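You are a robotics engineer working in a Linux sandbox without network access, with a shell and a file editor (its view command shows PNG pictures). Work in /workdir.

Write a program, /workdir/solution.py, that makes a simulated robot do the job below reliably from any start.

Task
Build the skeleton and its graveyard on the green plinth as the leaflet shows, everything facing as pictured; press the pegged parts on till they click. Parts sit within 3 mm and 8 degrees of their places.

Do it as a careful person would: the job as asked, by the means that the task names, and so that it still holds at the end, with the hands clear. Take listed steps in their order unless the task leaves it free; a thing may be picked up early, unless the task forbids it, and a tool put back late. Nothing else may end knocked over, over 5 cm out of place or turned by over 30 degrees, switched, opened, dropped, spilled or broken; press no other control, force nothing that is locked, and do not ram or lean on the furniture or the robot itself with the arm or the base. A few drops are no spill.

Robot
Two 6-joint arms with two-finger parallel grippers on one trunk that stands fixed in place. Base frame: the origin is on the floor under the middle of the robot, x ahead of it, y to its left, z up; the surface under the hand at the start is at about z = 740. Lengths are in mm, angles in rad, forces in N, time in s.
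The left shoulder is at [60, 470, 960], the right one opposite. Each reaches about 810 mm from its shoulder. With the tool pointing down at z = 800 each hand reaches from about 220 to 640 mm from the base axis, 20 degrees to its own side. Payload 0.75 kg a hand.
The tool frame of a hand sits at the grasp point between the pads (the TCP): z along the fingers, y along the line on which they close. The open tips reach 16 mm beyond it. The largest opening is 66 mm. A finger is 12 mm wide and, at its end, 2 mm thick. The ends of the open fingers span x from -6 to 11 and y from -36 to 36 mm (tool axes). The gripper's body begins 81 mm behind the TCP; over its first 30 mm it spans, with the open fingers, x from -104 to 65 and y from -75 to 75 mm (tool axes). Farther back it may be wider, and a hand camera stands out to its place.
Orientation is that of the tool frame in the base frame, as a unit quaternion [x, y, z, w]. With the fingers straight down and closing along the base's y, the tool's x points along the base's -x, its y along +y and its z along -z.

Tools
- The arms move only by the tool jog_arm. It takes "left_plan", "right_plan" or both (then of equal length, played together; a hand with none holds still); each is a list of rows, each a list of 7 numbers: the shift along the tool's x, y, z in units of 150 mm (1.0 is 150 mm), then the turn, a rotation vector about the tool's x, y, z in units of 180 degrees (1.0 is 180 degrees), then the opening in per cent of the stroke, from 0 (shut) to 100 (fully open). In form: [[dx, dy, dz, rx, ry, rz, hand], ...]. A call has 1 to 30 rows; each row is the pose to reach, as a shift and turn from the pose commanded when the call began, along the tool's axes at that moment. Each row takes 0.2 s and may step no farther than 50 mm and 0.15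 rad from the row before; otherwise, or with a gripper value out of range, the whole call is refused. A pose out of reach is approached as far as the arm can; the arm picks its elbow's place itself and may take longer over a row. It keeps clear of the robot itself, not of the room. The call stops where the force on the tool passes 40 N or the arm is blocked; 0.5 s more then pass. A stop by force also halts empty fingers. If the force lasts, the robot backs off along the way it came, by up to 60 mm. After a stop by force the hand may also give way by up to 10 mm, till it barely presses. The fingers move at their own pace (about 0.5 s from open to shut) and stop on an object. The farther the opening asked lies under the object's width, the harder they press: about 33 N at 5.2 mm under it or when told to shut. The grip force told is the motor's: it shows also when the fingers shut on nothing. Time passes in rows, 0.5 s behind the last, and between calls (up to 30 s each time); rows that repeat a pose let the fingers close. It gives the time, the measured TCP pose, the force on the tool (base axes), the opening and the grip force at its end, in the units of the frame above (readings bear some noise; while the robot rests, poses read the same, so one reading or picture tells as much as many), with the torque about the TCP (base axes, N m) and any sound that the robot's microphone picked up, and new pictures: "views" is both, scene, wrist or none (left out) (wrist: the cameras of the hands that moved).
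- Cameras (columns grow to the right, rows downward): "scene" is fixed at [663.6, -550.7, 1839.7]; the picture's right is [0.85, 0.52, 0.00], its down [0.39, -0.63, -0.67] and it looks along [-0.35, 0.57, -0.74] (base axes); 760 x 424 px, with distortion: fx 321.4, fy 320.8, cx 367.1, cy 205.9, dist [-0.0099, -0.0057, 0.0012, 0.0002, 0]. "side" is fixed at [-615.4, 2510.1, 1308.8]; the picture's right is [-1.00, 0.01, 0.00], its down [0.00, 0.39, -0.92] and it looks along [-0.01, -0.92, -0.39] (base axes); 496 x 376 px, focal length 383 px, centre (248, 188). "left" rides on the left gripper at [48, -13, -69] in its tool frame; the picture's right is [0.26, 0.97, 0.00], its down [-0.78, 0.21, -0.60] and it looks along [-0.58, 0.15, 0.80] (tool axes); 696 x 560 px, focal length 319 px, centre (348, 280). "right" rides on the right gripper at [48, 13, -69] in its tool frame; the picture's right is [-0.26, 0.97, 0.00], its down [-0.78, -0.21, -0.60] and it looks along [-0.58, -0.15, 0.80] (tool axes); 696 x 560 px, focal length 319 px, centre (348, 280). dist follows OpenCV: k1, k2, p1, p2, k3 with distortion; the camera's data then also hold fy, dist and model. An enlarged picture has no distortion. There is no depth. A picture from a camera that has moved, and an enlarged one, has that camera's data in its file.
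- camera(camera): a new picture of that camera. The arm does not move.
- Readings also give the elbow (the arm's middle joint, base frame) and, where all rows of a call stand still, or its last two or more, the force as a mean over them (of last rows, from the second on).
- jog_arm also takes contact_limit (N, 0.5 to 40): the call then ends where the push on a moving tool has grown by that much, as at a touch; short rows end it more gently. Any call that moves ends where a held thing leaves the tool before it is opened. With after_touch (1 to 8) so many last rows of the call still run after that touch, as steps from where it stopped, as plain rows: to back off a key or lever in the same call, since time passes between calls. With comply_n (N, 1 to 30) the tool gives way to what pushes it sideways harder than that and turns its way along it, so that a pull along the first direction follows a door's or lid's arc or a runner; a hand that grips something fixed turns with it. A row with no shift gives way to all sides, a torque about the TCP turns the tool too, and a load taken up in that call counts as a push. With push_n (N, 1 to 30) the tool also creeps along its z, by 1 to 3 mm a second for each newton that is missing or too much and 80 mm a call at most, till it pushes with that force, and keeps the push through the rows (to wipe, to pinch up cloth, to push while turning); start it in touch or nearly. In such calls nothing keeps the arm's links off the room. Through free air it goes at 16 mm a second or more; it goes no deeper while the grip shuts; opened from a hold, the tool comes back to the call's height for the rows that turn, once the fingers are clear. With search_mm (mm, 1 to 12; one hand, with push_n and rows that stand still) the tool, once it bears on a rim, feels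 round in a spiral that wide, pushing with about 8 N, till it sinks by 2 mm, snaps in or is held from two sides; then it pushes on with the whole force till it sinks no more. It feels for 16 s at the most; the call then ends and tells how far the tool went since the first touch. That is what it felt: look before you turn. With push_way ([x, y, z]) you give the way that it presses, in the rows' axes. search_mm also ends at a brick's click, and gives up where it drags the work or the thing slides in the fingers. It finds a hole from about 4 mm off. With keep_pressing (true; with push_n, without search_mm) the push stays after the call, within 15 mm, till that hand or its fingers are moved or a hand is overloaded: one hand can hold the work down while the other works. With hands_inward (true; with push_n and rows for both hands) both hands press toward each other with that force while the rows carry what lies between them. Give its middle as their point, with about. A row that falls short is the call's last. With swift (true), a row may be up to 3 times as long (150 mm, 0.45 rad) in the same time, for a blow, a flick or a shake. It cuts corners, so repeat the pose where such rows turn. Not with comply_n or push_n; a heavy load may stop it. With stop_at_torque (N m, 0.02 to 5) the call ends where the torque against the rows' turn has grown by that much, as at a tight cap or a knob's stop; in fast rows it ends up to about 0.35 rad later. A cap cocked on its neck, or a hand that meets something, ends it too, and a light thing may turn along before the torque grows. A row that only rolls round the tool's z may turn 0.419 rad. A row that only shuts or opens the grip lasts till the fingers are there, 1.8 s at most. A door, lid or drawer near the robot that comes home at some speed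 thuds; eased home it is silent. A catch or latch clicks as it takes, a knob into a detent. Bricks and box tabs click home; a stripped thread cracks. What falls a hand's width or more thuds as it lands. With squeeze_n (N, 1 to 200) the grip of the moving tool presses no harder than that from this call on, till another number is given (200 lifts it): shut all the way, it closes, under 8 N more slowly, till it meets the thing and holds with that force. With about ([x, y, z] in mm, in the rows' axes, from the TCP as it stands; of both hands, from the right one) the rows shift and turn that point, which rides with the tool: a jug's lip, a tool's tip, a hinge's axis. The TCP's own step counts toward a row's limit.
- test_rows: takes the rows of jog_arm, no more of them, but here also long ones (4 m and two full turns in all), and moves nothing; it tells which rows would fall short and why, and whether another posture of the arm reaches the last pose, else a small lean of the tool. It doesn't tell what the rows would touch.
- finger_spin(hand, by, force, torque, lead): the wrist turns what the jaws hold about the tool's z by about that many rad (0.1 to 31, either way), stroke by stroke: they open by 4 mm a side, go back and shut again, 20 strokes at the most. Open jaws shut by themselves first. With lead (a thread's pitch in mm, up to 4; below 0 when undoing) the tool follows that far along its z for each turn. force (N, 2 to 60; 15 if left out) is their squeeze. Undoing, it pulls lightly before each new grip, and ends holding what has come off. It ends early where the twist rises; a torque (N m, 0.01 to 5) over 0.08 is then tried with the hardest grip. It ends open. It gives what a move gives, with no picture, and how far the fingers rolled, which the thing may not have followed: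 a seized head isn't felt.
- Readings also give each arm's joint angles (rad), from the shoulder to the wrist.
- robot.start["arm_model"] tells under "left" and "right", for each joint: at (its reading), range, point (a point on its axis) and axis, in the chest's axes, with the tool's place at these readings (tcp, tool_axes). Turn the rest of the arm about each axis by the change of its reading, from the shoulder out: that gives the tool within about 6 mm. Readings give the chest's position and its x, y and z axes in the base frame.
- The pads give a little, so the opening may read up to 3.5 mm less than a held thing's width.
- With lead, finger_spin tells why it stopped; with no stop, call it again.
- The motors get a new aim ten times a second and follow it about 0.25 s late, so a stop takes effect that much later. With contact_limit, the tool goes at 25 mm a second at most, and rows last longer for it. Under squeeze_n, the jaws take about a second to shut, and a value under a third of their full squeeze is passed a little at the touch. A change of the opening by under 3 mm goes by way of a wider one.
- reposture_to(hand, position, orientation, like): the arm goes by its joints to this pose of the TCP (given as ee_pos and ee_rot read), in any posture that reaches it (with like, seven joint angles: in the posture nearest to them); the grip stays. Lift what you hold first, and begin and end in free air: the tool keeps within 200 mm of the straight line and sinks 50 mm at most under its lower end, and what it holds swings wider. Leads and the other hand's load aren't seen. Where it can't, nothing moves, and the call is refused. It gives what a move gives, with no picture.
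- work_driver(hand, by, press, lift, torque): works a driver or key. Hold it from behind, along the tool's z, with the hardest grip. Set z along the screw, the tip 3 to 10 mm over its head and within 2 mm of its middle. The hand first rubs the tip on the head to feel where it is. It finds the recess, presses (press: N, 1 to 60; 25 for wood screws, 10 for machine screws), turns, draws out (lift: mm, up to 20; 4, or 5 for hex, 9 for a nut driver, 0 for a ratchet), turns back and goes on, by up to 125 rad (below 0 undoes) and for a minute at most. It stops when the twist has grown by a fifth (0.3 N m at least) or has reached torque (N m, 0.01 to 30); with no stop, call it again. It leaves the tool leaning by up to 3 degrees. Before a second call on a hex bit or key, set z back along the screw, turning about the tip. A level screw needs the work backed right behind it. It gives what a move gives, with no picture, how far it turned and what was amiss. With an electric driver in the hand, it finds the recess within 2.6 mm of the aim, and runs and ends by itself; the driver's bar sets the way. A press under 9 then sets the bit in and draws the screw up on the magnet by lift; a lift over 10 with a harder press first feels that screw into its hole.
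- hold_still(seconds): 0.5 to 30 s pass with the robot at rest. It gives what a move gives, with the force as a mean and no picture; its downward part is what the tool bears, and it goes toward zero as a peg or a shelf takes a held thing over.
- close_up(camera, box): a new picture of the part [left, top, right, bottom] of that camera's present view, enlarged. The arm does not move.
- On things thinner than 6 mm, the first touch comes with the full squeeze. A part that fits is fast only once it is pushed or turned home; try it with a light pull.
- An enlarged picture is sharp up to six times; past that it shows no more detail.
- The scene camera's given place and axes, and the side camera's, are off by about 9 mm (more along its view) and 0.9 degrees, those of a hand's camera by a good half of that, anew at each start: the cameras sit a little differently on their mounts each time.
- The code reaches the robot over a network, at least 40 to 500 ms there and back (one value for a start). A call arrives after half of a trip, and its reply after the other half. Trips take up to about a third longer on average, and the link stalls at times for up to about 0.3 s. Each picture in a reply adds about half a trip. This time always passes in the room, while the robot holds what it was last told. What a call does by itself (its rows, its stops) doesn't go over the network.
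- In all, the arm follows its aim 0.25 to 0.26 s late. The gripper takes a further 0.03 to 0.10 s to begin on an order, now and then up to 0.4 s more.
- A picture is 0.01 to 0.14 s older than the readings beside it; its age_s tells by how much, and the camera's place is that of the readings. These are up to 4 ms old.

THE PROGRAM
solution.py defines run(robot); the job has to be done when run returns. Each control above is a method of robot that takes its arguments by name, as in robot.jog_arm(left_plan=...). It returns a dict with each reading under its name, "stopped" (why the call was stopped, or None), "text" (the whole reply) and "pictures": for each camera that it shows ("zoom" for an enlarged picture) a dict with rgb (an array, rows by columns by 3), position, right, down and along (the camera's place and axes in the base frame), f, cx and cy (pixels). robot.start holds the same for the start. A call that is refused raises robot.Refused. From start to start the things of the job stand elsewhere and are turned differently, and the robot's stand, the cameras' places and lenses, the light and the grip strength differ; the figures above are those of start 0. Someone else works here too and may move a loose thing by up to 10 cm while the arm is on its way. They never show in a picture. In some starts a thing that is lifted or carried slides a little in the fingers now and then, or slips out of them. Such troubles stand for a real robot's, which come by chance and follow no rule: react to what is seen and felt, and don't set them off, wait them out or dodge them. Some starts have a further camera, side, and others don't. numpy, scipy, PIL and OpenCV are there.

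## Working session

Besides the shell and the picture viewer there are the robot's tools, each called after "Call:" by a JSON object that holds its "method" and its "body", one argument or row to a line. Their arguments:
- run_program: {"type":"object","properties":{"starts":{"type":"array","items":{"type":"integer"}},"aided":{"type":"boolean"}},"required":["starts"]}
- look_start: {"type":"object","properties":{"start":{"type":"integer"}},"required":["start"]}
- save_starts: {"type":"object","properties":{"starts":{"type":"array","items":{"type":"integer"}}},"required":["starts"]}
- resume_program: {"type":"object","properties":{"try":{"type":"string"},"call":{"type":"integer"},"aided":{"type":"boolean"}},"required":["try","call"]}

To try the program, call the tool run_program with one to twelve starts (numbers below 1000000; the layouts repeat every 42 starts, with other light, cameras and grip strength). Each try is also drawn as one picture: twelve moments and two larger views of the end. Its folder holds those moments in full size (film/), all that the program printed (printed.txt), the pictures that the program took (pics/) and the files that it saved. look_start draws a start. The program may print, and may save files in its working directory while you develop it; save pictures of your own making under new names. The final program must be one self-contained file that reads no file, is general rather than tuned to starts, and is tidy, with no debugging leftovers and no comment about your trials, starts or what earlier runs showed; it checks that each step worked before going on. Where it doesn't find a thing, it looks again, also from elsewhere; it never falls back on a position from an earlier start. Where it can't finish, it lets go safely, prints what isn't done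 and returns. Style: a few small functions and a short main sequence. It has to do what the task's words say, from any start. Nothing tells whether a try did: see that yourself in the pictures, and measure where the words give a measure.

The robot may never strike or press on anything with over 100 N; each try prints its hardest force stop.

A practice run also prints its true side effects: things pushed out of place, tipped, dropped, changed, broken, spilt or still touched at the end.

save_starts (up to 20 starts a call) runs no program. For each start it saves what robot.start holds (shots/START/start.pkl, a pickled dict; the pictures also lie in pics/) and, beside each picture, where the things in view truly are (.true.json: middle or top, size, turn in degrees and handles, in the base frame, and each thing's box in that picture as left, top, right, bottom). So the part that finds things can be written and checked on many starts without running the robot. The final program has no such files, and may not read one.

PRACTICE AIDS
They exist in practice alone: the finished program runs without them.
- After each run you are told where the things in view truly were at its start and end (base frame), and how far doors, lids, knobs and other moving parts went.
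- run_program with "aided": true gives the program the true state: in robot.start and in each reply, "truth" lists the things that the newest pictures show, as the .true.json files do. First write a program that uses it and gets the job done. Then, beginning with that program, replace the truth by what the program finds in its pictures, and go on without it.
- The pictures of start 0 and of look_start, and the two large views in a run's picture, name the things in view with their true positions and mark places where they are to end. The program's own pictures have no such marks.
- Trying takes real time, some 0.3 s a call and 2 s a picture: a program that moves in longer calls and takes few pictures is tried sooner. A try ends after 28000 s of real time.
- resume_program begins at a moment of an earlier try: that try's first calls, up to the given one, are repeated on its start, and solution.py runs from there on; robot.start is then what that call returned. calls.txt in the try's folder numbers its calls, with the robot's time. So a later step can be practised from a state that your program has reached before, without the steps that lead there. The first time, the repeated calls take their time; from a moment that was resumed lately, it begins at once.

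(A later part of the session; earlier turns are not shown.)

```bash
cd /workdir; cut -c1-170 runs/021_start0/out.txt | sed 's/ *|* *[a-z]* joints allow.*//'
```

```text
CHECKPOINT pumpkin 450
PUMPKIN
  plan pumpkin right cost 2.24 tilt -10 w 33 goal [ 296.8 -175.2    0.8] [ 1.  -0.9  1.8  0.2  0.8 -2.4] [ 0.8 -0.9  1.8  0.3  0.7 -1.8]
  locate pumpkin 0.5 [ 3.8 -0.2 -0.4 -0.5  0.  -0.5]
  locate pumpkin 0.43 [ 0.1  0.1 -0.3 -0.3  0.1 -0.5]
  width 32.7 33 [ 0.4 -0.  -0.3]
  set down [-1.   0.4 -1.2  0.1 -0.  -0.1]
  plan pumpkin right cost 0.53 tilt 0 w 33 goal [302.9  45.2  -1.6] [ 0.9 -0.9  1.8 -0.   0.7  2.5] [ 1.1 -0.4  0.7  0.   1.3 -1.2]
  locate pumpkin 0.68 [-0.1  0.8 -0.4  0.6 -0.7  3.8]
  locate pumpkin 0.64 [ 0.1 -0.1 -0.5  0.3 -0.4  0.5]
  width 32.7 33 [ 1.9 -0.  -0.4]
  watch 0.33 270 [-0.7 -0.7 -0.3] [-0.4 -0.5  1.  -0.9  1.7  2.2]
  measure [-2.6  1.7 12.6  0.9 -0.7  0.2] dH [-1.6 -0.9 -1.   0.5  0.5  0.8] dB [ 4.2 -4.   0.9] 0.72 0.64 0.56 0.57
    centred 6 [-1.5  0.4 11.3]
  measure [-3.   0.8  9.   0.3 -1.2  0.4] dH [ 0.4  0.6  1.5  0.1  0.  -0.6] dB [ 2.1 -0.1  0.6] 0.96 0.63 0.65 0.47
    centred 1 [-0.2 -0.1  9.4]
    in [-1.6  0.9  8.1  0.1  0.1 -0.1] [-3.9 -6.9 -0.3] 32.7 
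  measure [-1.6  0.7  8.5 -0.   0.1  0.1] dH [ 0.2  0.2 -0.3 -0.1  0.1 -0.2] dB [0.3 0.1 0. ] 0.97 0.66 0.71 0.42
    centred 6 [-0.3  0.2  9.6]
  measure [-0.2  0.5  9.4 -0.7 -0.6 -0.2] dH [ 0.3 -0.  -0.   0.1  0.1 -0.3] dB [0.1 0.2 0.2] 0.97 0.65 0.65 0.43
    in [-0.7  0.3  6.  -0.7 -0.7 -0.2] [-4.6 -8.6 -0.1] 32.7 
  measure [-0.2  0.2  6.2 -1.  -0.5  0.1] dH [ 0.2 -0.1 -0.3 -0.1 -0.2 -0.2] dB [-0.4  0.1  0.3] 0.98 0.67 0.73 0.43
    centred 6 [-2.7  1.3 10.9]
  measure [-2.7  1.2 10.5 -1.3 -0.7 -0.2] dH [-0.1  0.   0.3  0.2  0.2  0.4] dB [0.1 0.  0.3] 0.95 0.64 0.65 0.46
    centred 6 [-1.1  0.3 11.8]
    in [-3.2  1.4  6.3 -0.4 -0.1  0. ] [-1.4 -3.9  0.5] 32.7 
  measure [-3.   1.3  6.6 -0.4 -0.1  0.1] dH [-0.   0.2 -0.3 -0.1 -0.  -0.1] dB [-0.1 -0.  -0. ] 0.97 0.64 0.72 0.44
    centred 6 [-1.1  0.4 10.5]
  measure [-1.4  0.6 10.4 -0.6 -0.5 -0.1] dH [-0.  -0.2 -0.1  0.2 -0.1  0.1] dB [ 0.  -0.1  0.2] 0.97 0.64 0.64 0.47
    centred 2 [0.2 0.2 9.7]
    in [-1.   0.4  5.2 -0.8 -0.6 -0.2] [1.  1.2 0.3] 32.7 
    down [-2.5  1.1  1.6 -0.7 -0.4 -0.2] [ 1.   2.7 -1.6] 32.7 
  measure [ 0.2  0.2  1.6 -0.7 -0.3  0.3] dH [ 0.4  0.1 -0.1  0.   0.  -0.3] dB [-2.3  0.8  0.1] 0.97 0.65 0.59 0.54
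    press 2 [ 1.  -0.5  0.3 -0.8 -0.4  0.3] [-3.4 -7.9  0.6] 32.7 
    press 4 [ 1.7 -0.6 -0.9 -0.9 -0.6  0.3] [-2.7 -6.2  3.7] 32.7 
    press 7 [ 1.1 -0.5 -1.7 -0.9 -0.5  0.3] [-0.5  0.6  7.8] 32.7  | heard: snap
    press 10 [ 1.1 -0.5 -1.8 -0.9 -0.6  0.3] [-3.5 -7.6  9.4] 32.7 
    press 14 [ 0.9 -0.7 -2.  -1.1 -0.4  0.2] [ 1.6  3.8 15.6] 32.7 
    press 18 [ 0.8 -0.8 -2.2 -1.2 -0.4  0.2] [ 2.3  3.6 19. ] 32.7 
    press 22 [ 0.8 -0.9 -2.2 -1.2 -0.4  0.2] [-2.2 -5.6 20.9] 32.7 
    press 26 [ 0.7 -1.  -2.3 -1.2 -0.2  0.1] [ 1.8  0.5 24.7] 32.7 
  measure [ 0.5  0.1 -1.4  0.6 -0.9 -0.1] dH [-0.4  0.3 -0.4  0.8  1.8  0. ] dB [ 0.2 -0.9 -0.4] 0.97 0.65 0.83 0.53
    eased [ 0.3  0.8 -0.7  0.6 -0.8 -0.2] [ 1.5  1.9 -1. ] 32.7 
CHECKPOINT raven 578
RAVEN
  plan raven right cost 2.68 tilt 10 w 15 goal [350.9  45.2  -1.6] [ 1.  -1.   1.9 -0.1  0.8 -0.3] [ 1.  -0.5  0.8  0.1  1.2  2.6]
  locate raven 0.55 [ 0.7  2.3  1.5 -0.2  0.   0.1]
  locate raven 0.55 [-0.1  0.1 -0.4 -0.1 -0.4  0. ]
  width 13.6 15 [-0.1  0.  -0. ]
   refused left hand would fall short: row 15, 16, 17, 18, 19, 20, 21, 22, 23, 24, 25, 26, 27, 28, 29, 30 (row 15: the arm would meet the other arm; short by 5.0 mm and 0
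   refused left hand would fall short: row 11, 12, 13, 14, 15, 16, 17, 18, 19, 20, 21 (row 11: the arm would meet the other arm; short by 26.0 mm and 0.07 rad; another po
   refused left hand would fall short: row 12, 13, 14, 15, 16, 17, 18, 19, 20 (row 12: the arm would meet the other arm; short by 6.0 mm and 0.017 rad; another posture of
  watch 0.14 270 [ 0.9  0.2 -0.3] [-1.7 -0.7  1.2  1.   1.5 -2.2]
TROUBLE there is no free way for the arm
```

```bash
cd /workdir; ls; ls src dev; wc -l src/*.py dev/*.py; cat src/a_geo.py src/b_models.py
```

```text
dev
pics
runs
shots
solution.py
src
start0
dev:
base.py
build.sh
bundle.py
cal0.pkl
common.py
f1.py
f2.py
f3.py
fitm.py
fits.py
lay.py
lib.py
logw.py
m1.py
m2.py
m3.py
m4.py
m5.py
m6.py
mont.py
parts.py
parts0.pkl
rect.py
rl.py
show.py
t1.py
t10.py
t11.py
t12.py
t13.py
t14.py
t2.py
t3.py
t4.py
t5.py
t6.py
t7.py
t8.py
t9.py
vis.py

src:
a_geo.py
b_models.py
c_vision.py
d_arm.py
e_survey.py
f_plan.py
g_hands.py
y_dev.py
   208 src/a_geo.py
    37 src/b_models.py
   150 src/c_vision.py
   308 src/d_arm.py
   121 src/e_survey.py
   136 src/f_plan.py
   152 src/g_hands.py
    14 src/y_dev.py
    43 dev/base.py
    31 dev/bundle.py
    56 dev/common.py
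     7 dev/f1.py
     8 dev/f2.py
     9 dev/f3.py
    45 dev/fitm.py
    29 dev/fits.py
    12 dev/lay.py
    51 dev/lib.py
    14 dev/logw.py
    44 dev/m1.py
    48 dev/m2.py
    61 dev/m3.py
    34 dev/m4.py
    73 dev/m5.py
    13 dev/m6.py
    16 dev/mont.py
     7 dev/parts.py
    16 dev/rect.py
    16 dev/rl.py
    12 dev/show.py
    15 dev/t1.py
    16 dev/t10.py
    23 dev/t11.py
    10 dev/t12.py
    22 dev/t13.py
    15 dev/t14.py
    28 dev/t2.py
    30 dev/t3.py
    36 dev/t4.py
    21 dev/t5.py
    19 dev/t6.py
    42 dev/t7.py
    12 dev/t8.py
    13 dev/t9.py
   110 dev/vis.py
  2183 total
from copy import copy
from heapq import heapify, heappop, heappush
from itertools import count, product

import cv2
import numpy as np
from numpy import radians as rad
from numpy.linalg import inv, norm
from scipy.spatial import ConvexHull
from scipy.spatial.distance import cdist
from scipy.spatial.transform import Rotation

TABLE = 740.0
X, Y, Z = np.eye(3)


class Trouble(Exception):
    """A step did not go as planned."""


# ---------------------------------------------------------------- poses (4 x 4 matrices)

def pose(shift=(0, 0, 0), turn=(0, 0, 0)):
    T = np.eye(4)
    T[:3, :3] = cv2.Rodrigues(np.array(turn, float))[0]
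    T[:3, 3] = shift
    return T


def flat(x, y, z, yaw=0.0):
    return pose((x, y, z), Z * yaw)


def twist(T):
    return np.r_[T[:3, 3], Rotation.from_matrix(T[:3, :3]).as_rotvec()]


def nudged(T, step):
    return T @ pose(step[:3], step[3:6])


def apply(T, points):
    return np.asarray(points) @ T[:3, :3].T + T[:3, 3]


def unit(v):
    return v / norm(v, axis=-1, keepdims=True)


def heading(T):
    return np.arctan2(T[1, 0] - T[0, 1], T[0, 0] + T[1, 1])


def raised(T, height):
    return pose(Z * height) @ T


DOWN = pose(turn=Y * np.pi)


# ---------------------------------------------------------------- shapes made of convex solids

def box(x, y, z0, z1, at=(0, 0)):
    corners = ((-1, -1), (1, -1), (1, 1), (-1, 1))
    return np.array([[at[0] + i * x / 2, at[1] + j * y / 2, z] for z in (z0, z1) for i, j in corners], float)


def ring(r, z, at=(0, 0), n=24):
    a = np.arange(n) * 2 * np.pi / n
    return np.c_[np.c_[np.cos(a), np.sin(a)] * r + at, np.full(n, z)]


def drum(r0, r1, z0, z1, at=(0, 0), n=24):
    return np.r_[ring(r0, z0, at, n), ring(r1, z1, at, n)]


def disc(radii, z, edge):
    """A round or oval disc with a rounded edge."""
    return np.concatenate([ring(np.array(radii) - edge * (1 - np.cos(a)), z + edge * np.sin(a), n=28)
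                           for a in rad([-80, -40, 0, 40, 80])])


def peg(width, z0, z1, at=(0, 0), bevel=1.3):
    return np.r_[box(width, width, z0, z1 - bevel, at), box(width - 2 * bevel, width - 2 * bevel, z1, z1, at)]


def block(x, y, z0, z1, at=(0, 0), r=2.0):
    """A box with rounded upright edges."""
    return np.concatenate([drum(r, r, z0, z1, corner[:2], 12) for corner in rim(x - 2 * r, y - 2 * r, 0, at)])


def ball(centre, radii, lean=0.0):
    n = int(np.clip(40 * np.max(radii) ** 0.7, 40, 320))
    k = np.arange(n) + 0.5
    z = 1 - 2 * k / n
    s = np.sqrt(1 - z * z)
    sphere = np.c_[s * np.cos(2.39996 * k), s * np.sin(2.39996 * k), z] * (1 + 2 / n)
    return apply(pose(centre, Y * rad(lean)), sphere * radii)


def rod(a, b, r, r1=None):
    return np.r_[ball(a, r), ball(b, r1 or r)]


def bone(*joints):
    """A piece of a flat-sided bone round the circles (x, z, radius)."""
    return np.concatenate([ball((x, 0, z), r) for x, z, r in joints]).clip([-99, -4, -99], [99, 4, 99])


def plate(half, thickness, at=(0, 0)):
    """A flat solid from the right half of its outline in x and z."""
    return np.array([[at[0] + s * x, at[1] + t * thickness / 2, z] for x, z in half for s in (-1, 1) for t in (-1, 1)])


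def spun(solid, count):
    return [apply(pose(turn=Z * 2 * np.pi * k / count), solid) for k in range(count)]


def mirrored(*solids):
    return [V * [s, 1, 1] for V in solids for s in (1, -1)]


def rim(x, y, z, at=(0, 0)):
    return box(x, y, z, z, at)[:4]


class Shape:
    """Convex solids, and the rims of holes in their tops, with points sampled along all edges."""

    def __init__(self, solids, rims=(), step=1.5):
        self.solids, self.planes, edges = solids, [], []
        self.corners = np.concatenate([*solids, *rims])
        first = 0
        for k, V in enumerate(solids):
            hull = ConvexHull(V)
            faces = hull.equations
            self.planes.append(faces[np.unique(faces.round(5), axis=0, return_index=True)[1]])
            for f, (ends, beside) in enumerate(zip(hull.simplices + first, hull.neighbors)):
                edges += [[ends[i - 1], ends[i - 2], k, *faces[f, :3], *faces[g, :3]] for i, g in enumerate(beside)
                          if g > f and faces[f, :3] @ faces[g, :3] < 0.99999]
            first += len(V)
        for loop in rims:
            edges += [[first + i, first + (i + 1) % len(loop), -1, *Z, *Z] for i in range(len(loop))]
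            first += len(loop)
        edges = np.array(edges)
        start, end = self.corners[edges[:, :2].astype(int).T]
        length = norm(end - start, axis=1)
        count = np.ceil(length / step).astype(int)
        i = np.repeat(np.arange(len(count)), count)
        along = np.concatenate([(np.arange(n) + 0.5) / n for n in count])[:, None]
        self.idx, self.t = edges[i, :2].astype(int), along  # DEV
        self.points, self.tangents = start[i] + along * (end - start)[i], unit(end - start)[i]
        self.lengths, self.owner, self.sides = (length / count)[i], edges[i, 2], edges[i, 3:].reshape(-1, 2, 3)
        self.sharp = (self.sides.prod(1).sum(1) < 0.72) | (self.owner < 0)
        self.low, self.high = self.corners.min(0), self.corners.max(0)
        self.middle, self.radius = (self.low + self.high) / 2, norm(self.high - self.low) / 2
        self.bounds = [((V.min(0) + V.max(0)) / 2, norm(np.ptp(V, axis=0)) / 2) for V in solids]

    def hides(self, points, eye, margin=-0.05, owner=-1):
        """Which of the points the shape hides from the eye."""
        hidden, rays = np.zeros(len(points), bool), eye - points
        ways = unit(rays)
        for k, (faces, (centre, radius)) in enumerate(zip(self.planes, self.bounds)):
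            to = centre - points
            near = (to * to).sum(1) - (to * ways).sum(1) ** 2 < (radius + margin + 1) ** 2
            i = np.flatnonzero(near & ~hidden & (owner != k))
            rate = rays[i] @ faces[:, :3].T + 1e-9
            t = (margin - points[i] @ faces[:, :3].T - faces[:, 3]) / rate
            hidden[i] = np.where(rate < 0, t, 0).max(1, initial=0) < np.where(rate > 0, t, 1).min(1, initial=1)
        return hidden

    def visible(self, eye):
        """The edge points that show from the eye: outlines and sharp edges."""
        facing = np.einsum('nsk,nk->ns', self.sides, eye - self.points) > 0
        i = np.flatnonzero((facing[:, 0] != facing[:, 1]) | (facing[:, 0] & self.sharp))
        return i[~self.hides(self.points[i], eye, owner=self.owner[i])]

    def distance(self, points):
        """About how far the points lie outside the shape."""
        return np.min([(points @ faces[:, :3].T + faces[:, 3]).max(1) for faces in self.planes], axis=0)


class Thing:
    """A shape at a pose in the base frame."""

    def __init__(self, shape, T):
        self.shape, self.T = shape, T

    @property
    def middle(self):
        return apply(self.T, self.shape.middle)

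    @property
    def corners(self):
        return apply(self.T, self.shape.corners)


def gap(points, things, limit=30.0):
    """How near the points come to any of the things, if nearer than the limit."""
    low, high = points.min(0), points.max(0)
    for thing in things:
        if norm(thing.middle - thing.middle.clip(low, high)) < thing.shape.radius + limit:
            local = apply(inv(thing.T), points)
            near = local[((local > thing.shape.low - limit) & (local < thing.shape.high + limit)).all(1)]
            limit = thing.shape.distance(near).min(initial=limit)
            if limit < 0:
                break
    return limit


# ---------------------------------------------------------------- the kit

PLINTH = Shape([np.r_[box(190, 114, 0, 13), box(174, 130, 0, 13)], box(71, 49, 13, 16.5, (0, 19)),
                box(68.1, 46.1, 16, 53, (0, 19)), peg(10, 53, 61, (0, 26)), peg(8, 13, 20, (-66, -6))],
               [*mirrored(rim(24.2, 6.3, 13, (66, 42)), rim(24.1, 6.2, 13, (66, -52)), rim(6.2, 10.2, 53, (15, 5))),
                ring(6.4, 13, (66, -6))], step=2.5)
TRAY, RACK = Shape([box(130, 126, 0, 12)], step=4), Shape([box(25, 145, 0, 40)], step=4)
TAB = np.r_[box(23.4, 5.4, -8, 0), rim(21.4, 3.4, -9)]
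SHAPES = dict(
    gravestone=Shape([plate([(19, 0), (19, 38.4), (16.1, 45.8), (7.7, 52)], 8), peg(5.3, 52, 58), TAB]),
    cross=Shape([box(30, 8, 0, 6.4), box(10.7, 8, 6.4, 63), box(38, 8, 38.8, 49.3),
                 apply(pose((0, 0, 44), X * np.pi / 2), drum(12, 12, -2.5, 2.5)), TAB]),
    fence=Shape([box(48, 6, 0, 5), box(48, 6, 22, 26), TAB,
                 *[plate([(2, 5), (2, 31), (0.2, 36)], 6, (x, 0)) for x in range(-20, 21, 10)]]),
    candle=Shape([drum(5.9, 5.9, -9, 32), ball((0, 0, 38.5), (2.9, 2.9, 6.5))]),
    hat=Shape([drum(19, 19, 0, 2), drum(12.2, 13.4, 2, 26), drum(12.8, 12.8, 2, 7.7)]),
    leg=Shape([bone((0, 5.8, 5.3)), bone((2, 5.9, 4.2), (34, 9, 3.9)), bone((34.3, 9.6, 5.3)), bone((38, 4.6, 4.4)),
               bone((36.2, 4, 3.8), (40.3, -30, 3.3)), bone((40.5, -29.7, 4.2)), bone((40.7, -35.6, 4.3), (55.4, -36.6, 3.5)), box(9, 5, -8, 2)]),
    arm=Shape([bone((0, 6, 5.3)), bone((2, 5.9, 4.1), (12, 4.9, 4)), bone((12.9, 4.2, 4.6)), bone((13, 3, 3.4), (15.9, -30, 3.2)),
               bone((15.5, -30.3, 4)), bone((16, -29.9, 3.6), (42, -21.5, 2.9)), bone((42, -21.3, 4.1)), box(9, 5, -8, 2),
               *[bone((43.5, -20.5, 1.5), (x, z, 1.4)) for x, z in ((45.4, -11.2), (52.3, -14), (54.2, -18.5), (53.1, -22.9))]]),
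    backbone=Shape([*[disc((9.9, 9.9), 3.7 + k * 7.5, 2.6) for k in range(4)], peg(8, 29, 36), drum(6.9, 6.9, 0, 28)]),
    pelvis=Shape([block(20, 18.3, 0, 17, r=3), peg(8, 17, 24),
                  *mirrored(ball((18.4, 0, 16.4), (7.8, 4.9, 10.8)), np.r_[ball((17.1, 0, 8.6), 3.6), ball((7.9, 0, 5.1), (4, 7.8, 4.8))])]),
    ribcage=Shape([drum(9.5, 9.5, 0, 44), peg(8, 44, 51), *mirrored(box(15, 15, 28.3, 41.8, (34, 0))),
                   *[rod((0, s * 11, 40.3), (u * 23.9, 0, 39.2), 3.1) for s in (1, -1) for u in (1, -1)],
                   *spun(rod((0, 13.5, 12.9), (0, 12.5, 38.6), 2.8), 2), disc((19.2, 14.2), 13.8, 2.2), disc((22.9, 16.3), 20.6, 2.2),
                   disc((23.4, 16.5), 28, 2.2), disc((20.7, 14.7), 33.4, 2.2)], mirrored(rim(6.7, 8.7, 41.8, (34, 0)))),
    skull=Shape([drum(9.5, 9.5, 0, 25), ball((0, 0.4, 41), (19.5, 24.3, 19.6)), np.r_[drum(4.5, 4.5, 59, 64.4, n=12), ring(3.2, 66, n=12)],
                 *mirrored(rod((13.5, -19.3, 35.7), (2, -22.3, 35.2), 2.7), rod((15, -19, 23.3), (17.6, -4, 24.2), 2.5),
                           rod((14.2, -5.9, 20), (13, -7.9, 5), 2.3), rod((12.8, -7.9, 3.9), (3, -21.7, 3.1), 2.7)), ball((0, -16.7, 12.6), (10.7, 9.8, 11.2))]),
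    raven=Shape([drum(8, 8, 0, 6.8), ball((-1.1, 0, 16.6), (13.3, 7.7, 6.9), 45), ball((-6.9, 0, 28.9), 5.5),
                 rod((-11.9, 0, 28.8), (-18.9, 0, 28.3), 2, 0.4), rod((6.2, 0, 12.2), (15.6, 0, 9.1), 4.2, 2.1)]),
    pumpkin=Shape([*spun(ball((7.6, 0, 11.3), (9.2, 9.3, 11.2)), 8), drum(2.3, 2, 22, 29),
                   *mirrored(plate([(3.1, 13), (0.1, 18.2)], 8, (5.9, -12.5))), plate([(9.1, 9), (5.7, 5.5)], 8, (0, -12.5))]))
```

```bash
cd /workdir; cat src/c_vision.py src/d_arm.py
```

```text
# ---------------------------------------------------------------- pictures

def camera_pose(picture):
    T = pose(picture['position'])
    T[:3, :3] = Rotation.from_matrix(np.c_[picture['right'], picture['down'], picture['along']]).as_matrix()
    return T


class View:
    """A picture, the camera's pose in the base frame, and the pixels that the fingers leave free."""

    def __init__(self, picture, camera):
        self.rgb, self.camera = picture['rgb'], camera
        self.f, self.centre = picture['f'], np.array([picture['cx'], picture['cy']]) - 0.5
        self.image = cv2.GaussianBlur(np.sqrt(self.rgb.astype('f') / 255 + 0.01), (0, 0), 0.7)
        self.free = np.zeros(self.rgb.shape[:2], np.uint8)
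        self.free[3:-3, 3:-3] = 1
        self.maps = {}

    def project(self, points):
        """Pixels of points given in the camera's frame."""
        return self.centre + self.f * points[..., :2] / np.maximum(points[..., 2:], 1)

    def pixel(self, points):
        return self.project(apply(inv(self.camera), points))

    def ground(self, pixels, z):
        """Where the rays through the pixels meet the height z."""
        rays = np.c_[(np.reshape(pixels, (-1, 2)) - self.centre) / self.f, np.ones(np.size(pixels) // 2)]
        rays = rays @ self.camera[:3, :3].T
        return self.camera[:3, 3] + rays * (z - self.camera[2, 3]) / np.minimum(rays[:, 2:], -0.01)

    def at(self, table, pixels, *more):
        u, v = np.moveaxis(np.clip(np.rint(pixels), 0, np.array(self.free.shape[::-1]) - 1).astype(int), -1, 0)
        return table[(v, u, *more)]

    def cover(self, solids, T, margin=4):
        """Marks what the solids (at T in the camera's frame) hide."""
        for V in solids:
            outline = cv2.convexHull(np.int32(self.project(apply(T, V))))
            cv2.fillConvexPoly(self.free, outline, 0)
            cv2.polylines(self.free, [outline], True, 0, 2 * margin)

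    def edge_map(self, spread):
        """For 8 directions, how surely an edge of that direction lies within the spread of each pixel."""
        if spread not in self.maps:
            dx, dy = (cv2.Sobel(self.image, -1, i, 1 - i, scale=1 / 8) for i in (1, 0))
            xx, xy, yy = (dx * dx).sum(2), (dx * dy).sum(2), (dy * dy).sum(2)
            strength, angle, layers = (xx + yy) / (xx + yy + 0.015 ** 2), np.arctan2(2 * xy, xx - yy), []
            for k in range(8):
                layer = strength * np.maximum(np.cos(angle - k * np.pi / 4), 0) ** 2
                layer = cv2.GaussianBlur(cv2.dilate(layer, np.ones((spread, spread))), (0, 0), spread / 2)
                layers.append(np.where(self.free, layer, 0.2))
            self.maps[spread] = np.dstack(layers)
        return self.maps[spread]

    def nearest_edges(self, pixels, normals, reach):
        """The likeliest edge along each normal: its distance and how clear it is."""
        steps, rows = np.arange(-reach - 2, reach + 3), np.arange(len(pixels))
        line = pixels[:, None] + normals[:, None] * steps[:, None]
        aside = (normals[:, ::-1] * [1, -1])[:, None]
        colours = sum(cv2.remap(self.image, (line + k * aside).astype('f'), None, cv2.INTER_LINEAR,
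                                borderMode=cv2.BORDER_REPLICATE) for k in (-1.5, 0, 1.5))
        slope = norm(colours[:, 2:] - colours[:, :-2], axis=2) / 6
        mid = slope[:, 1:-1]
        peaks = (mid >= slope[:, :-2]) & (mid >= slope[:, 2:]) & (self.at(self.free, line[:, 2:-2]) > 0)
        j = (peaks * mid / (mid + 0.03) * np.exp(-(steps[2:-2] / reach) ** 2)).argmax(1)
        a, b, c = slope[rows, j], slope[rows, j + 1], slope[rows, j + 2]
        distance = steps[j + 2] + np.clip((a - c) / 2 / np.minimum(a - 2 * b + c, -1e-9), -0.5, 0.5)
        return distance, peaks[rows, j] * b * b / (b * b + 0.012 ** 2)


class Fit:
    """A shape's pose in the base frame, the share of its edges found (score), and the information on the pose."""

    def __init__(self, T, score=0.0, information=None, length=0.0):
        self.T, self.score, self.information, self.length = T, score, information, length

    def noise(self, view, floor):
        """The covariance of the pose, with what the shape's own errors add, mostly along the line of sight."""
        ray = np.r_[apply(inv(self.T), view.camera[:3, 3]), 0, 0, 0]
        return inv(self.information + np.eye(6) * 1e-4) + np.diag(np.square(floor)) + np.outer(ray, ray) * 0.012 ** 2


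def outline(view, shape, T, others=()):
    """The visible edge points of the shape at T: index, pixel, normal in the picture and length in pixels."""
    eye, seen = view.camera[:3, 3], inv(view.camera) @ T
    i = shape.visible(apply(inv(T), eye))
    way = unit(apply(T, shape.middle) - eye)
    for other in others:
        if norm(np.cross(other.middle - eye, way)) < other.shape.radius + shape.radius:
            i = i[~other.shape.hides(apply(inv(other.T) @ T, shape.points[i]), apply(inv(other.T), eye), 0.5)]
    pixels = view.project(apply(seen, shape.points[i]))
    way = view.project(apply(seen, shape.points[i] + shape.tangents[i] * shape.lengths[i, None] / 10)) - pixels + 1e-9
    return i, pixels, unit(way)[:, ::-1] * [1, -1], np.minimum(10 * norm(way, axis=1), 6)


def refine(view, shape, T, spread, others=(), reaches=(8, 5, 3, 3), prior=None):
    """Moves the shape till its edges lie on those in the picture; spread says how firmly the prior holds it."""
    prior = T if prior is None else prior
    hold = np.diag(np.array(spread, float) ** -2) if np.ndim(spread) == 1 else spread
    for reach in reaches:
        i, pixels, normals, length = outline(view, shape, T, others)
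        free = view.at(view.free, pixels) > 0
        if free.sum() < 8:
            return Fit(T)
        points, pixels, normals, length = shape.points[i[free]], pixels[free], normals[free], length[free]
        distance, clear = view.nearest_edges(pixels, normals, reach)
        edges = pixels + normals * distance[:, None]
        for scale in np.maximum(0.6, reach * np.array([0.5, 0.3, 0.2, 0.15])):
            seen = inv(view.camera) @ T
            P = apply(seen, points)
            miss = ((edges - view.project(P)) * normals).sum(1)
            pull = view.f / P[:, 2:] * np.c_[normals, -(normals * P[:, :2]).sum(1) / P[:, 2]] @ seen[:3, :3]
            J = np.c_[pull, np.cross(points, pull)]
            weight = clear * length / 30 / (scale + miss ** 2 / scale) ** 2
            information = J.T @ (J * weight[:, None])
            step = np.linalg.solve(information + hold, J.T @ (weight * miss) - hold @ twist(inv(prior) @ T))
            T = nudged(T, step)
    found = (clear * length / (1 + miss ** 2)).sum()
    fit = Fit(T, found / length.sum(), information, found)
    fit.dev = dict(i=i[free], tgt=edges, n=normals, w=clear * length / 6, e=miss)  # DEV
    return fit


def grid(radius, step, axes=(X, Y)):
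    line = np.arange(-round(radius / step), round(radius / step) + 1) * step
    return np.stack(np.meshgrid(*[line] * len(axes)), -1).reshape(-1, len(axes)) @ np.array(axes)


def search(view, shape, guesses, radius, spread, others=(), axes=(X, Y), keep=4, blur=3):
    """Tries each guessed pose at all shifts within the radius, refines the best few and ranks them."""
    edges, ranked = view.edge_map(blur), []
    shifts = grid(radius, blur * norm(guesses[0][:3, 3] - view.camera[:3, 3]) / view.f, axes)
    for T in guesses:
        i, _, normals, length = outline(view, shape, T, others)
        if len(i):
            some = np.searchsorted(np.cumsum(length), np.linspace(0, length.sum(), 90, endpoint=False))
            way = np.rint(np.arctan2(normals[some, 1], normals[some, 0]) * 8 / np.pi).astype(int) % 8
            scores = view.at(edges, view.pixel(apply(T, shape.points[i[some]]) + shifts[:, None]), way).mean(1)
            for _ in range(-(-keep // len(guesses))):
                best = shifts[scores.argmax()]
                ranked.append((scores.max(), pose(best) @ T))
                scores[norm(shifts - best, axis=1) < radius / 3] = 0
    ranked.sort(key=lambda item: -item[0])
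    reaches = (3 * blur, 2 * blur, 4, 3, 3)
    fits = [refine(view, shape, T, spread, others, reaches) for _, T in ranked[:keep]]
    return sorted(fits, key=lambda fit: -fit.score) or [Fit(guesses[0])]


# ---------------------------------------------------------------- the arms

UPPER_ARM, FOREARM, HAND = 305.9, 300.0, 199.7
SHOULDER = {'left': np.array([60, 470, 960.0]), 'right': np.array([60, -470, 960.0])}
FLANGE = pose(X * HAND, Y * np.pi / 2)
STIFFNESS = np.array([43, 265, 227, 10.4, 37.1, 10.4]) * 1000  # N mm / rad
DEAD_BAND = rad([0.28, 0.74, 0.5, 0.15, 0.1, 0.35])
SAG = rad([0, -1.1, -0.55, 0, 0.15, 0])
LEAST_MOVE = np.array([0.6, 1.2, 1.5, 2, 1, 3]) / 1000
OPEN = 66.0
PAD = np.array([3, 0, 9.0])


def joint_frames(side, q):
    steps = zip((SHOULDER[side], 0 * X, UPPER_ARM * X, FOREARM * X, 0 * X, 0 * X), (Z, Y, Y, X, Y, X), q)
    T, frames = np.eye(4), []
    for shift, axis, angle in steps:
        T = T @ pose(shift, axis * angle)
        frames.append((T[:3, 3], T[:3, :3] @ axis))
    return frames, T @ FLANGE


def forward(side, q):
    return joint_frames(side, q)[1]


def joints(side, T):
    """The joint angles for a tool pose, elbow up; beyond reach, those of the stretched arm."""
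    d = T[:3, 3] - HAND * T[:3, 2] - SHOULDER[side]
    span, waist, rise = norm(d), np.arctan2(d[1], d[0]), np.arctan2(d[2], norm(d[:2]))
    up = rise + np.arccos(min(1, (span ** 2 + UPPER_ARM ** 2 - FOREARM ** 2) / (2 * span * UPPER_ARM)))
    fore = rise - np.arccos(min(1, (span ** 2 - UPPER_ARM ** 2 + FOREARM ** 2) / (2 * span * FOREARM)))
    M = (pose(turn=Y * fore) @ pose(turn=-Z * waist) @ T @ inv(FLANGE))[:3, :3]
    return np.array([waist, -up, up - fore, np.arctan2(M[1, 0], -M[2, 0]), np.arccos(np.clip(M[0, 0], -1, 1)),
                     np.arctan2(M[0, 1], M[0, 2])])


def stride(side, a, b, shift, turn):
    """How many steps of that size the tool needs between two postures."""
    poses = [forward(side, a + (b - a) * s) for s in np.linspace(0, 1, 2 if abs(b - a).max() < 0.2 else 9)]
    steps = np.array([twist(inv(P) @ Q) for P, Q in zip(poses, poses[1:])])
    return len(steps) * max(norm(steps[:, :3], axis=1).max() / shift, norm(steps[:, 3:], axis=1).max() / turn)


def eased(steps):
    """Shares of a way of so many steps that start and end gently."""
    share = np.cumsum([0.5] + [1.0] * int(np.ceil(steps - 1)) + [0.5, 0.25, 0.1])
    return share / share[-1]


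class Filter:
    """A Kalman filter whose state starts at zero."""

    def __init__(self, spread):
        self.x, self.P = np.zeros(len(spread)), np.diag(np.square(spread))

    def update(self, miss, noise, gate=40):
        """Corrects the state so that miss(state) gets small; refuses what does not fit the rest."""
        x = self.x
        for _ in range(3):
            r = miss(x)
            H = np.array([(miss(x + 1e-5 * e) - r) / 1e-5 for e in np.eye(len(x))]).T
            r = r + H @ (self.x - x)
            S = H @ self.P @ H.T + noise
            gain = self.P @ H.T @ inv(S)
            x = self.x - gain @ r
        self.surprise = r @ inv(S) @ r
        if self.surprise < gate:
            self.x, self.P = x, self.P - gain @ S @ gain.T
        return self.surprise < gate


class Calibration(Filter):
    """The joints' errors, the cameras' mounts, and the place of the plinth that serves as a gauge."""

    def __init__(self):
        arm = np.r_[rad([2, 2, 2, 3, 3, 3]), rad([1, 0.5, 0.5, 0.7, 0.7, 0.3]), rad([0.7, 0.5]), [4] * 3, [0.008] * 3]
        super().__init__(np.r_[arm, arm, 0, 0, 0])
        self.first = {'left': 0, 'right': 20}

    def errors(self, side, q, x=None):
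        """True joint angles less those read: offsets, errors of scale, and sag."""
        e = (self.x if x is None else x)[self.first[side]:]
        middle = np.array([-0.8 * np.sign(SHOULDER[side][1]), -0.9, 1.2, 0, 1.3, 0])
        reach = np.cos(q[1]) + np.cos(q[1] + q[2]) - 1.5
        return e[:6] + e[6:12] * (q - middle) + np.r_[0, e[12:14] * reach, 0, 0, 0]

    def mount(self, side, x=None):
        e = (self.x if x is None else x)[self.first[side] + 14:]
        return pose(e[:3], e[3:6])

    def camera(self, side, q, nominal, x=None):
        return forward(side, q + self.errors(side, q, x)) @ self.mount(side, x) @ nominal

    def plinth(self, x=None):
        e = (self.x if x is None else x)[40:]
        return flat(e[0], e[1], TABLE, e[2])

    def plinth_moved(self, T, spread=(40, 40, 0.2)):
        self.x[40:], self.P[40:], self.P[:, 40:] = (T[0, 3], T[1, 3], heading(T)), 0, 0
        self.P[40:, 40:] = np.diag(np.square(spread))


def finger_solids(width):
    blade = np.array([[x, y, z] for z, xs, ys in ((16, (-2.0, 7.9), (0, 1.1)), (-38, (-22.7, 17.8), (5.85, 27.6)))
                      for x in xs for y in ys])
    root = np.r_[blade[4:], [[-29, 8, -58], [-29, 31, -58]], ring(11, 7, (20, -54))[:, [0, 2, 1]],
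                 ring(11, 31, (20, -54))[:, [0, 2, 1]]]
    return [(V + Y * width / 2) * [1, s, 1] for V in (blade, root) for s in (1, -1)]


BODY = [box(169, 156, -160, -81, (-19.5, 0)), box(46, 70, -81, -52, (52, 0)), box(70, 70, -235, -160)]
BODY_POINTS = np.r_[Shape(BODY, step=25).points, grid(72, 24) + [-19.5, 0, -81], [[52, 0, -52]]]
FINGER_POINTS = Shape(finger_solids(0)[::2], step=5).points


def hand_points(width):
    """Points all over the fingers and the body of the hand, in the tool's frame."""
    finger = FINGER_POINTS + Y * width / 2
    return np.r_[finger, finger * [1, -1, 1], BODY_POINTS]


def hand(T, width):
    return Thing(Shape(finger_solids(width) + BODY, step=50), T)


def limb(side, T):
    """Points on the hand and along the arm."""
    frames = joint_frames(side, joints(side, T))[0]
    bones = np.concatenate([np.linspace(frames[k][0], frames[k + 1][0], 8) for k in (1, 2)])
    return np.r_[apply(T, hand_points(OPEN)[::3]), (bones[:, None] + np.r_[np.eye(3), -np.eye(3)] * 45).reshape(-1, 3)]


def slack(side, T):
    """How far the nearest joint stays from its limit at this tool pose."""
    q = joints(side, T)
    return min(q[2] - 0.35, q[1] + 1.95, 2 * (-0.15 - q[1]), 1.6 - abs(q[3]), q[4] - 0.25, 2.2 - q[4], 3.05 - abs(q[5]))


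class Arm:
    def __init__(self, robot, side, calibration):
        self.robot, self.side, self.calibration = robot, side, calibration
        self.read(robot.start)
        self.command, self.bias, self.unsure = self.q + SAG, SAG, True
        self.opening, self.load = OPEN, np.zeros((0, 3))
        self.nominal = inv(forward(side, self.q)) @ camera_pose(robot.start['pictures'][side])
        self.blank = View(robot.start['pictures'][side], None)

    def read(self, reply):
        T = pose(reply[self.side + '_ee_pos'])
        T[:3, :3] = Rotation.from_quat(reply[self.side + '_ee_rot']).as_matrix()
        self.reply, self.q = reply, joints(self.side, T)
        self.width, self.force = reply[self.side + '_width'], np.array(reply[self.side + '_contact_force'])

    @property
    def tool(self):
        """Where the tool truly is."""
        return self.truly(self.q)

    @property
    def points(self):
        """The hand and what it holds, in the tool's frame."""
        return np.r_[hand_points(self.opening if self.opening else self.width), self.load]

    def truly(self, q):
        return forward(self.side, q + self.calibration.errors(self.side, q))

    def aim(self, T):
        """The joint readings at which the tool truly is at T."""
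        q = joints(self.side, T)
        return q - self.calibration.errors(self.side, q - self.calibration.errors(self.side, q))

    def rows(self, commands):
        back, steps = inv(forward(self.side, self.command)), [np.zeros(6)]
        for q in commands:
            step = twist(back @ forward(self.side, q))
            if norm(step[3:] - steps[-1][3:]) > np.pi:
                step[3:] -= 2 * np.pi * unit(step[3:])
            steps.append(step)
        return {self.side + '_plan': [[*(step / np.repeat([150, np.pi], 3)).tolist(), 100 * self.opening / OPEN]
                                      for step in steps[1:]]}

    def allows(self, path):
        """Whether the robot would let the arm go through these joint readings."""
        some = np.linspace(0, len(path) - 1, min(len(path), 30)).round().astype(int)
        text = self.robot.test_rows(**self.rows([path[i] + SAG for i in some]))['text']
        if 'would fall short' in text: log('   refused', text[:200])  # DEV
        return 'would fall short' not in text

    def reaches(self, T):
        """Whether the robot would let the tool come down to T, and a little nearer to itself."""
        route = self.route(self.tool, T, [])
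        return bool(route) and self.allows(sum(route, []) + [self.aim(pose(-5 * X) @ T)])

    def play(self, commands, **options):
        """Plays joint commands as rows."""
        commands = [a + (b - a) * s for a, b in zip([self.command] + commands, commands)
                    for s in np.linspace(0, 1, max(1, int(np.ceil(stride(self.side, a, b, 47, 0.14)))) + 1)[1:]]
        for k in range(0, len(commands), 30):
            self.read(self.robot.jog_arm(**self.rows(commands[k:k + 30]), **options))
            self.command = commands[k:k + 30][-1]
            if self.reply['stopped'] or 'out of reach' in self.reply['text']:
                log('STOP', self.reply['stopped'], self.q, self.force, said(self.reply))
                self.command, self.bias, self.unsure = self.q + (0 if self.reply['stopped'] else SAG), SAG, True
                raise Trouble(self.reply['stopped'] or 'the arm could not get there')

    def settle(self):
        """After a stop the commanded pose is not known; this sets it anew, in free air."""
        T = forward(self.side, self.q + SAG)
        self.read(self.robot.reposture_to(hand=self.side, position=T[:3, 3].tolist(),
                                          orientation=Rotation.from_matrix(T[:3, :3]).as_quat().tolist()))
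        self.command, self.bias, self.unsure = joints(self.side, T), SAG, False

    def follow(self, path, free=True):
        """Goes through joint readings, leading each moving joint by its friction; in free air it learns the sag."""
        steps = np.diff([self.q, *path], axis=0)
        moving, lead, commands = abs(steps).sum(0) > LEAST_MOVE, np.zeros(6), []
        for q, step in zip(path, steps):
            lead = np.where(moving & (abs(step) > 1e-4), np.sign(step), lead)
            commands.append(q + self.bias + lead * DEAD_BAND)
        self.play(commands + commands[-1:] * 2 + [path[-1] + self.bias])
        if free:
            self.bias = (self.bias + 0.5 * moving * (path[-1] - self.q)).clip(SAG - 0.025, SAG + 0.025)
            if abs(path[-1] - self.q).max() > 0.05:
                log('HELD BACK', path[-1] - self.q, said(self.reply))
                raise Trouble('something held the arm back')

    def nudge(self, point, shift, free=True):
        """Shifts a point in the hand a little with the waist, shoulder and wrist alone: fewer joints stick and slip less."""
        frames, step = joint_frames(self.side, self.q)[0], np.zeros(6)
        step[[0, 1, 4]] = np.linalg.solve(np.transpose([np.cross(frames[j][1], point - frames[j][0]) for j in (0, 1, 4)]), shift)
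        self.follow([self.q + step * s for s in eased(norm(shift) / 2.5)[:-1]] + [self.q + step], free)

    def line(self, start, end, pace):
        """Joint readings on the straight way between two tool poses."""
        turn = twist(inv(start) @ end)[3:]
        shift = end[:3, 3] - start[:3, 3]
        steps = eased(max(norm(shift) / pace, norm(turn) / min(0.1, pace / 100)))
        return [self.aim(pose(shift * s) @ start @ pose(turn=turn * s)) for s in steps]

    def move(self, T, within=None, pace=30.0, at=PAD, free=True):
        """Goes straight to T, and corrects till the point at (in the tool's frame) is within so many mm."""
        self.follow(self.line(self.tool, T, pace), free)
        for _ in range(4):
            if within and norm(apply(self.tool, at) - apply(T, at)) > within:
                self.follow([self.aim(T)])

    def pushing(self, q, point, force):
        """The joint commands with which the springy arm, at the readings q, exerts that force at the point."""
        frames = joint_frames(self.side, q)[0]
        torque = np.array([axis @ np.cross(point - origin, force) for origin, axis in frames])
        return q + self.bias + torque / STIFFNESS + DEAD_BAND * np.tanh(torque / STIFFNESS / DEAD_BAND * 2)

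    def above(self, T, floor):
        """T raised till the hand and its load are above the floor, and drawn in as far as the reach asks."""
        T = raised(T, max(0, floor - apply(T, self.points)[:, 2].min()))
        while joints(self.side, T)[2] < 0.4:
            T = pose(2 * unit((SHOULDER[self.side] - T[:3, 3] + HAND * T[:3, 2]) * [1, 1, 0])) @ T
        return T

    def route(self, start, end, things, lift=0):
        """Joint readings that go up, across clear of the things, and down again; None if there are none."""
        for floor in TABLE + np.arange(95 + lift, 330, 20):
            up, over = self.above(start, floor), self.above(end, floor)
            a, b = self.aim(up), self.aim(over)
            across = [a + (b - a) * s for s in eased(stride(self.side, a, b, 40, 0.12))]
            swept = np.concatenate([apply(self.truly(q), self.points) for q in across])
            if swept[:, 2].min() > TABLE + 80 and gap(swept, things, 16) > 15:
                rise, sink = (self.line(P, Q, 25) if abs(P - Q).max() > 0.1 else [] for P, Q in ((start, up), (over, end)))
                return rise, across + sink

    def travel(self, T, things=()):
        for lift in (0, 40, 80):
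            route = self.route(self.tool, T, things, lift)
            if route and self.unsure:
                self.follow(route[0] or [self.q], free=False)
                self.settle()
                route = self.route(self.tool, T, things, lift)
            if route and self.allows(sum(route, [])):
                return self.follow(sum(route, []))
        raise Trouble('there is no free way for the arm')

    def grip(self, opening, **options):
        self.opening = opening
        self.play([self.command] * 3, **options)

    @property
    def sight(self):
        """The camera's present view, without a picture."""
        view = copy(self.blank)
        view.camera = self.calibration.camera(self.side, self.q, self.nominal)
        return view

    def look(self, box=None):
        if box is None:
            picture = self.robot.camera(camera=self.side)['pictures'][self.side]
        else:
            picture = self.robot.close_up(camera=self.side, box=[int(b) for b in box])['pictures']['zoom']
        return self.view(picture)

    def view(self, picture):
        q = joints(self.side, camera_pose(picture) @ inv(self.nominal))
        view = View(picture, self.calibration.camera(self.side, q, self.nominal))
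        view.q = q
        view.cover(finger_solids(self.width), inv(self.calibration.mount(self.side) @ self.nominal))
        return view
```

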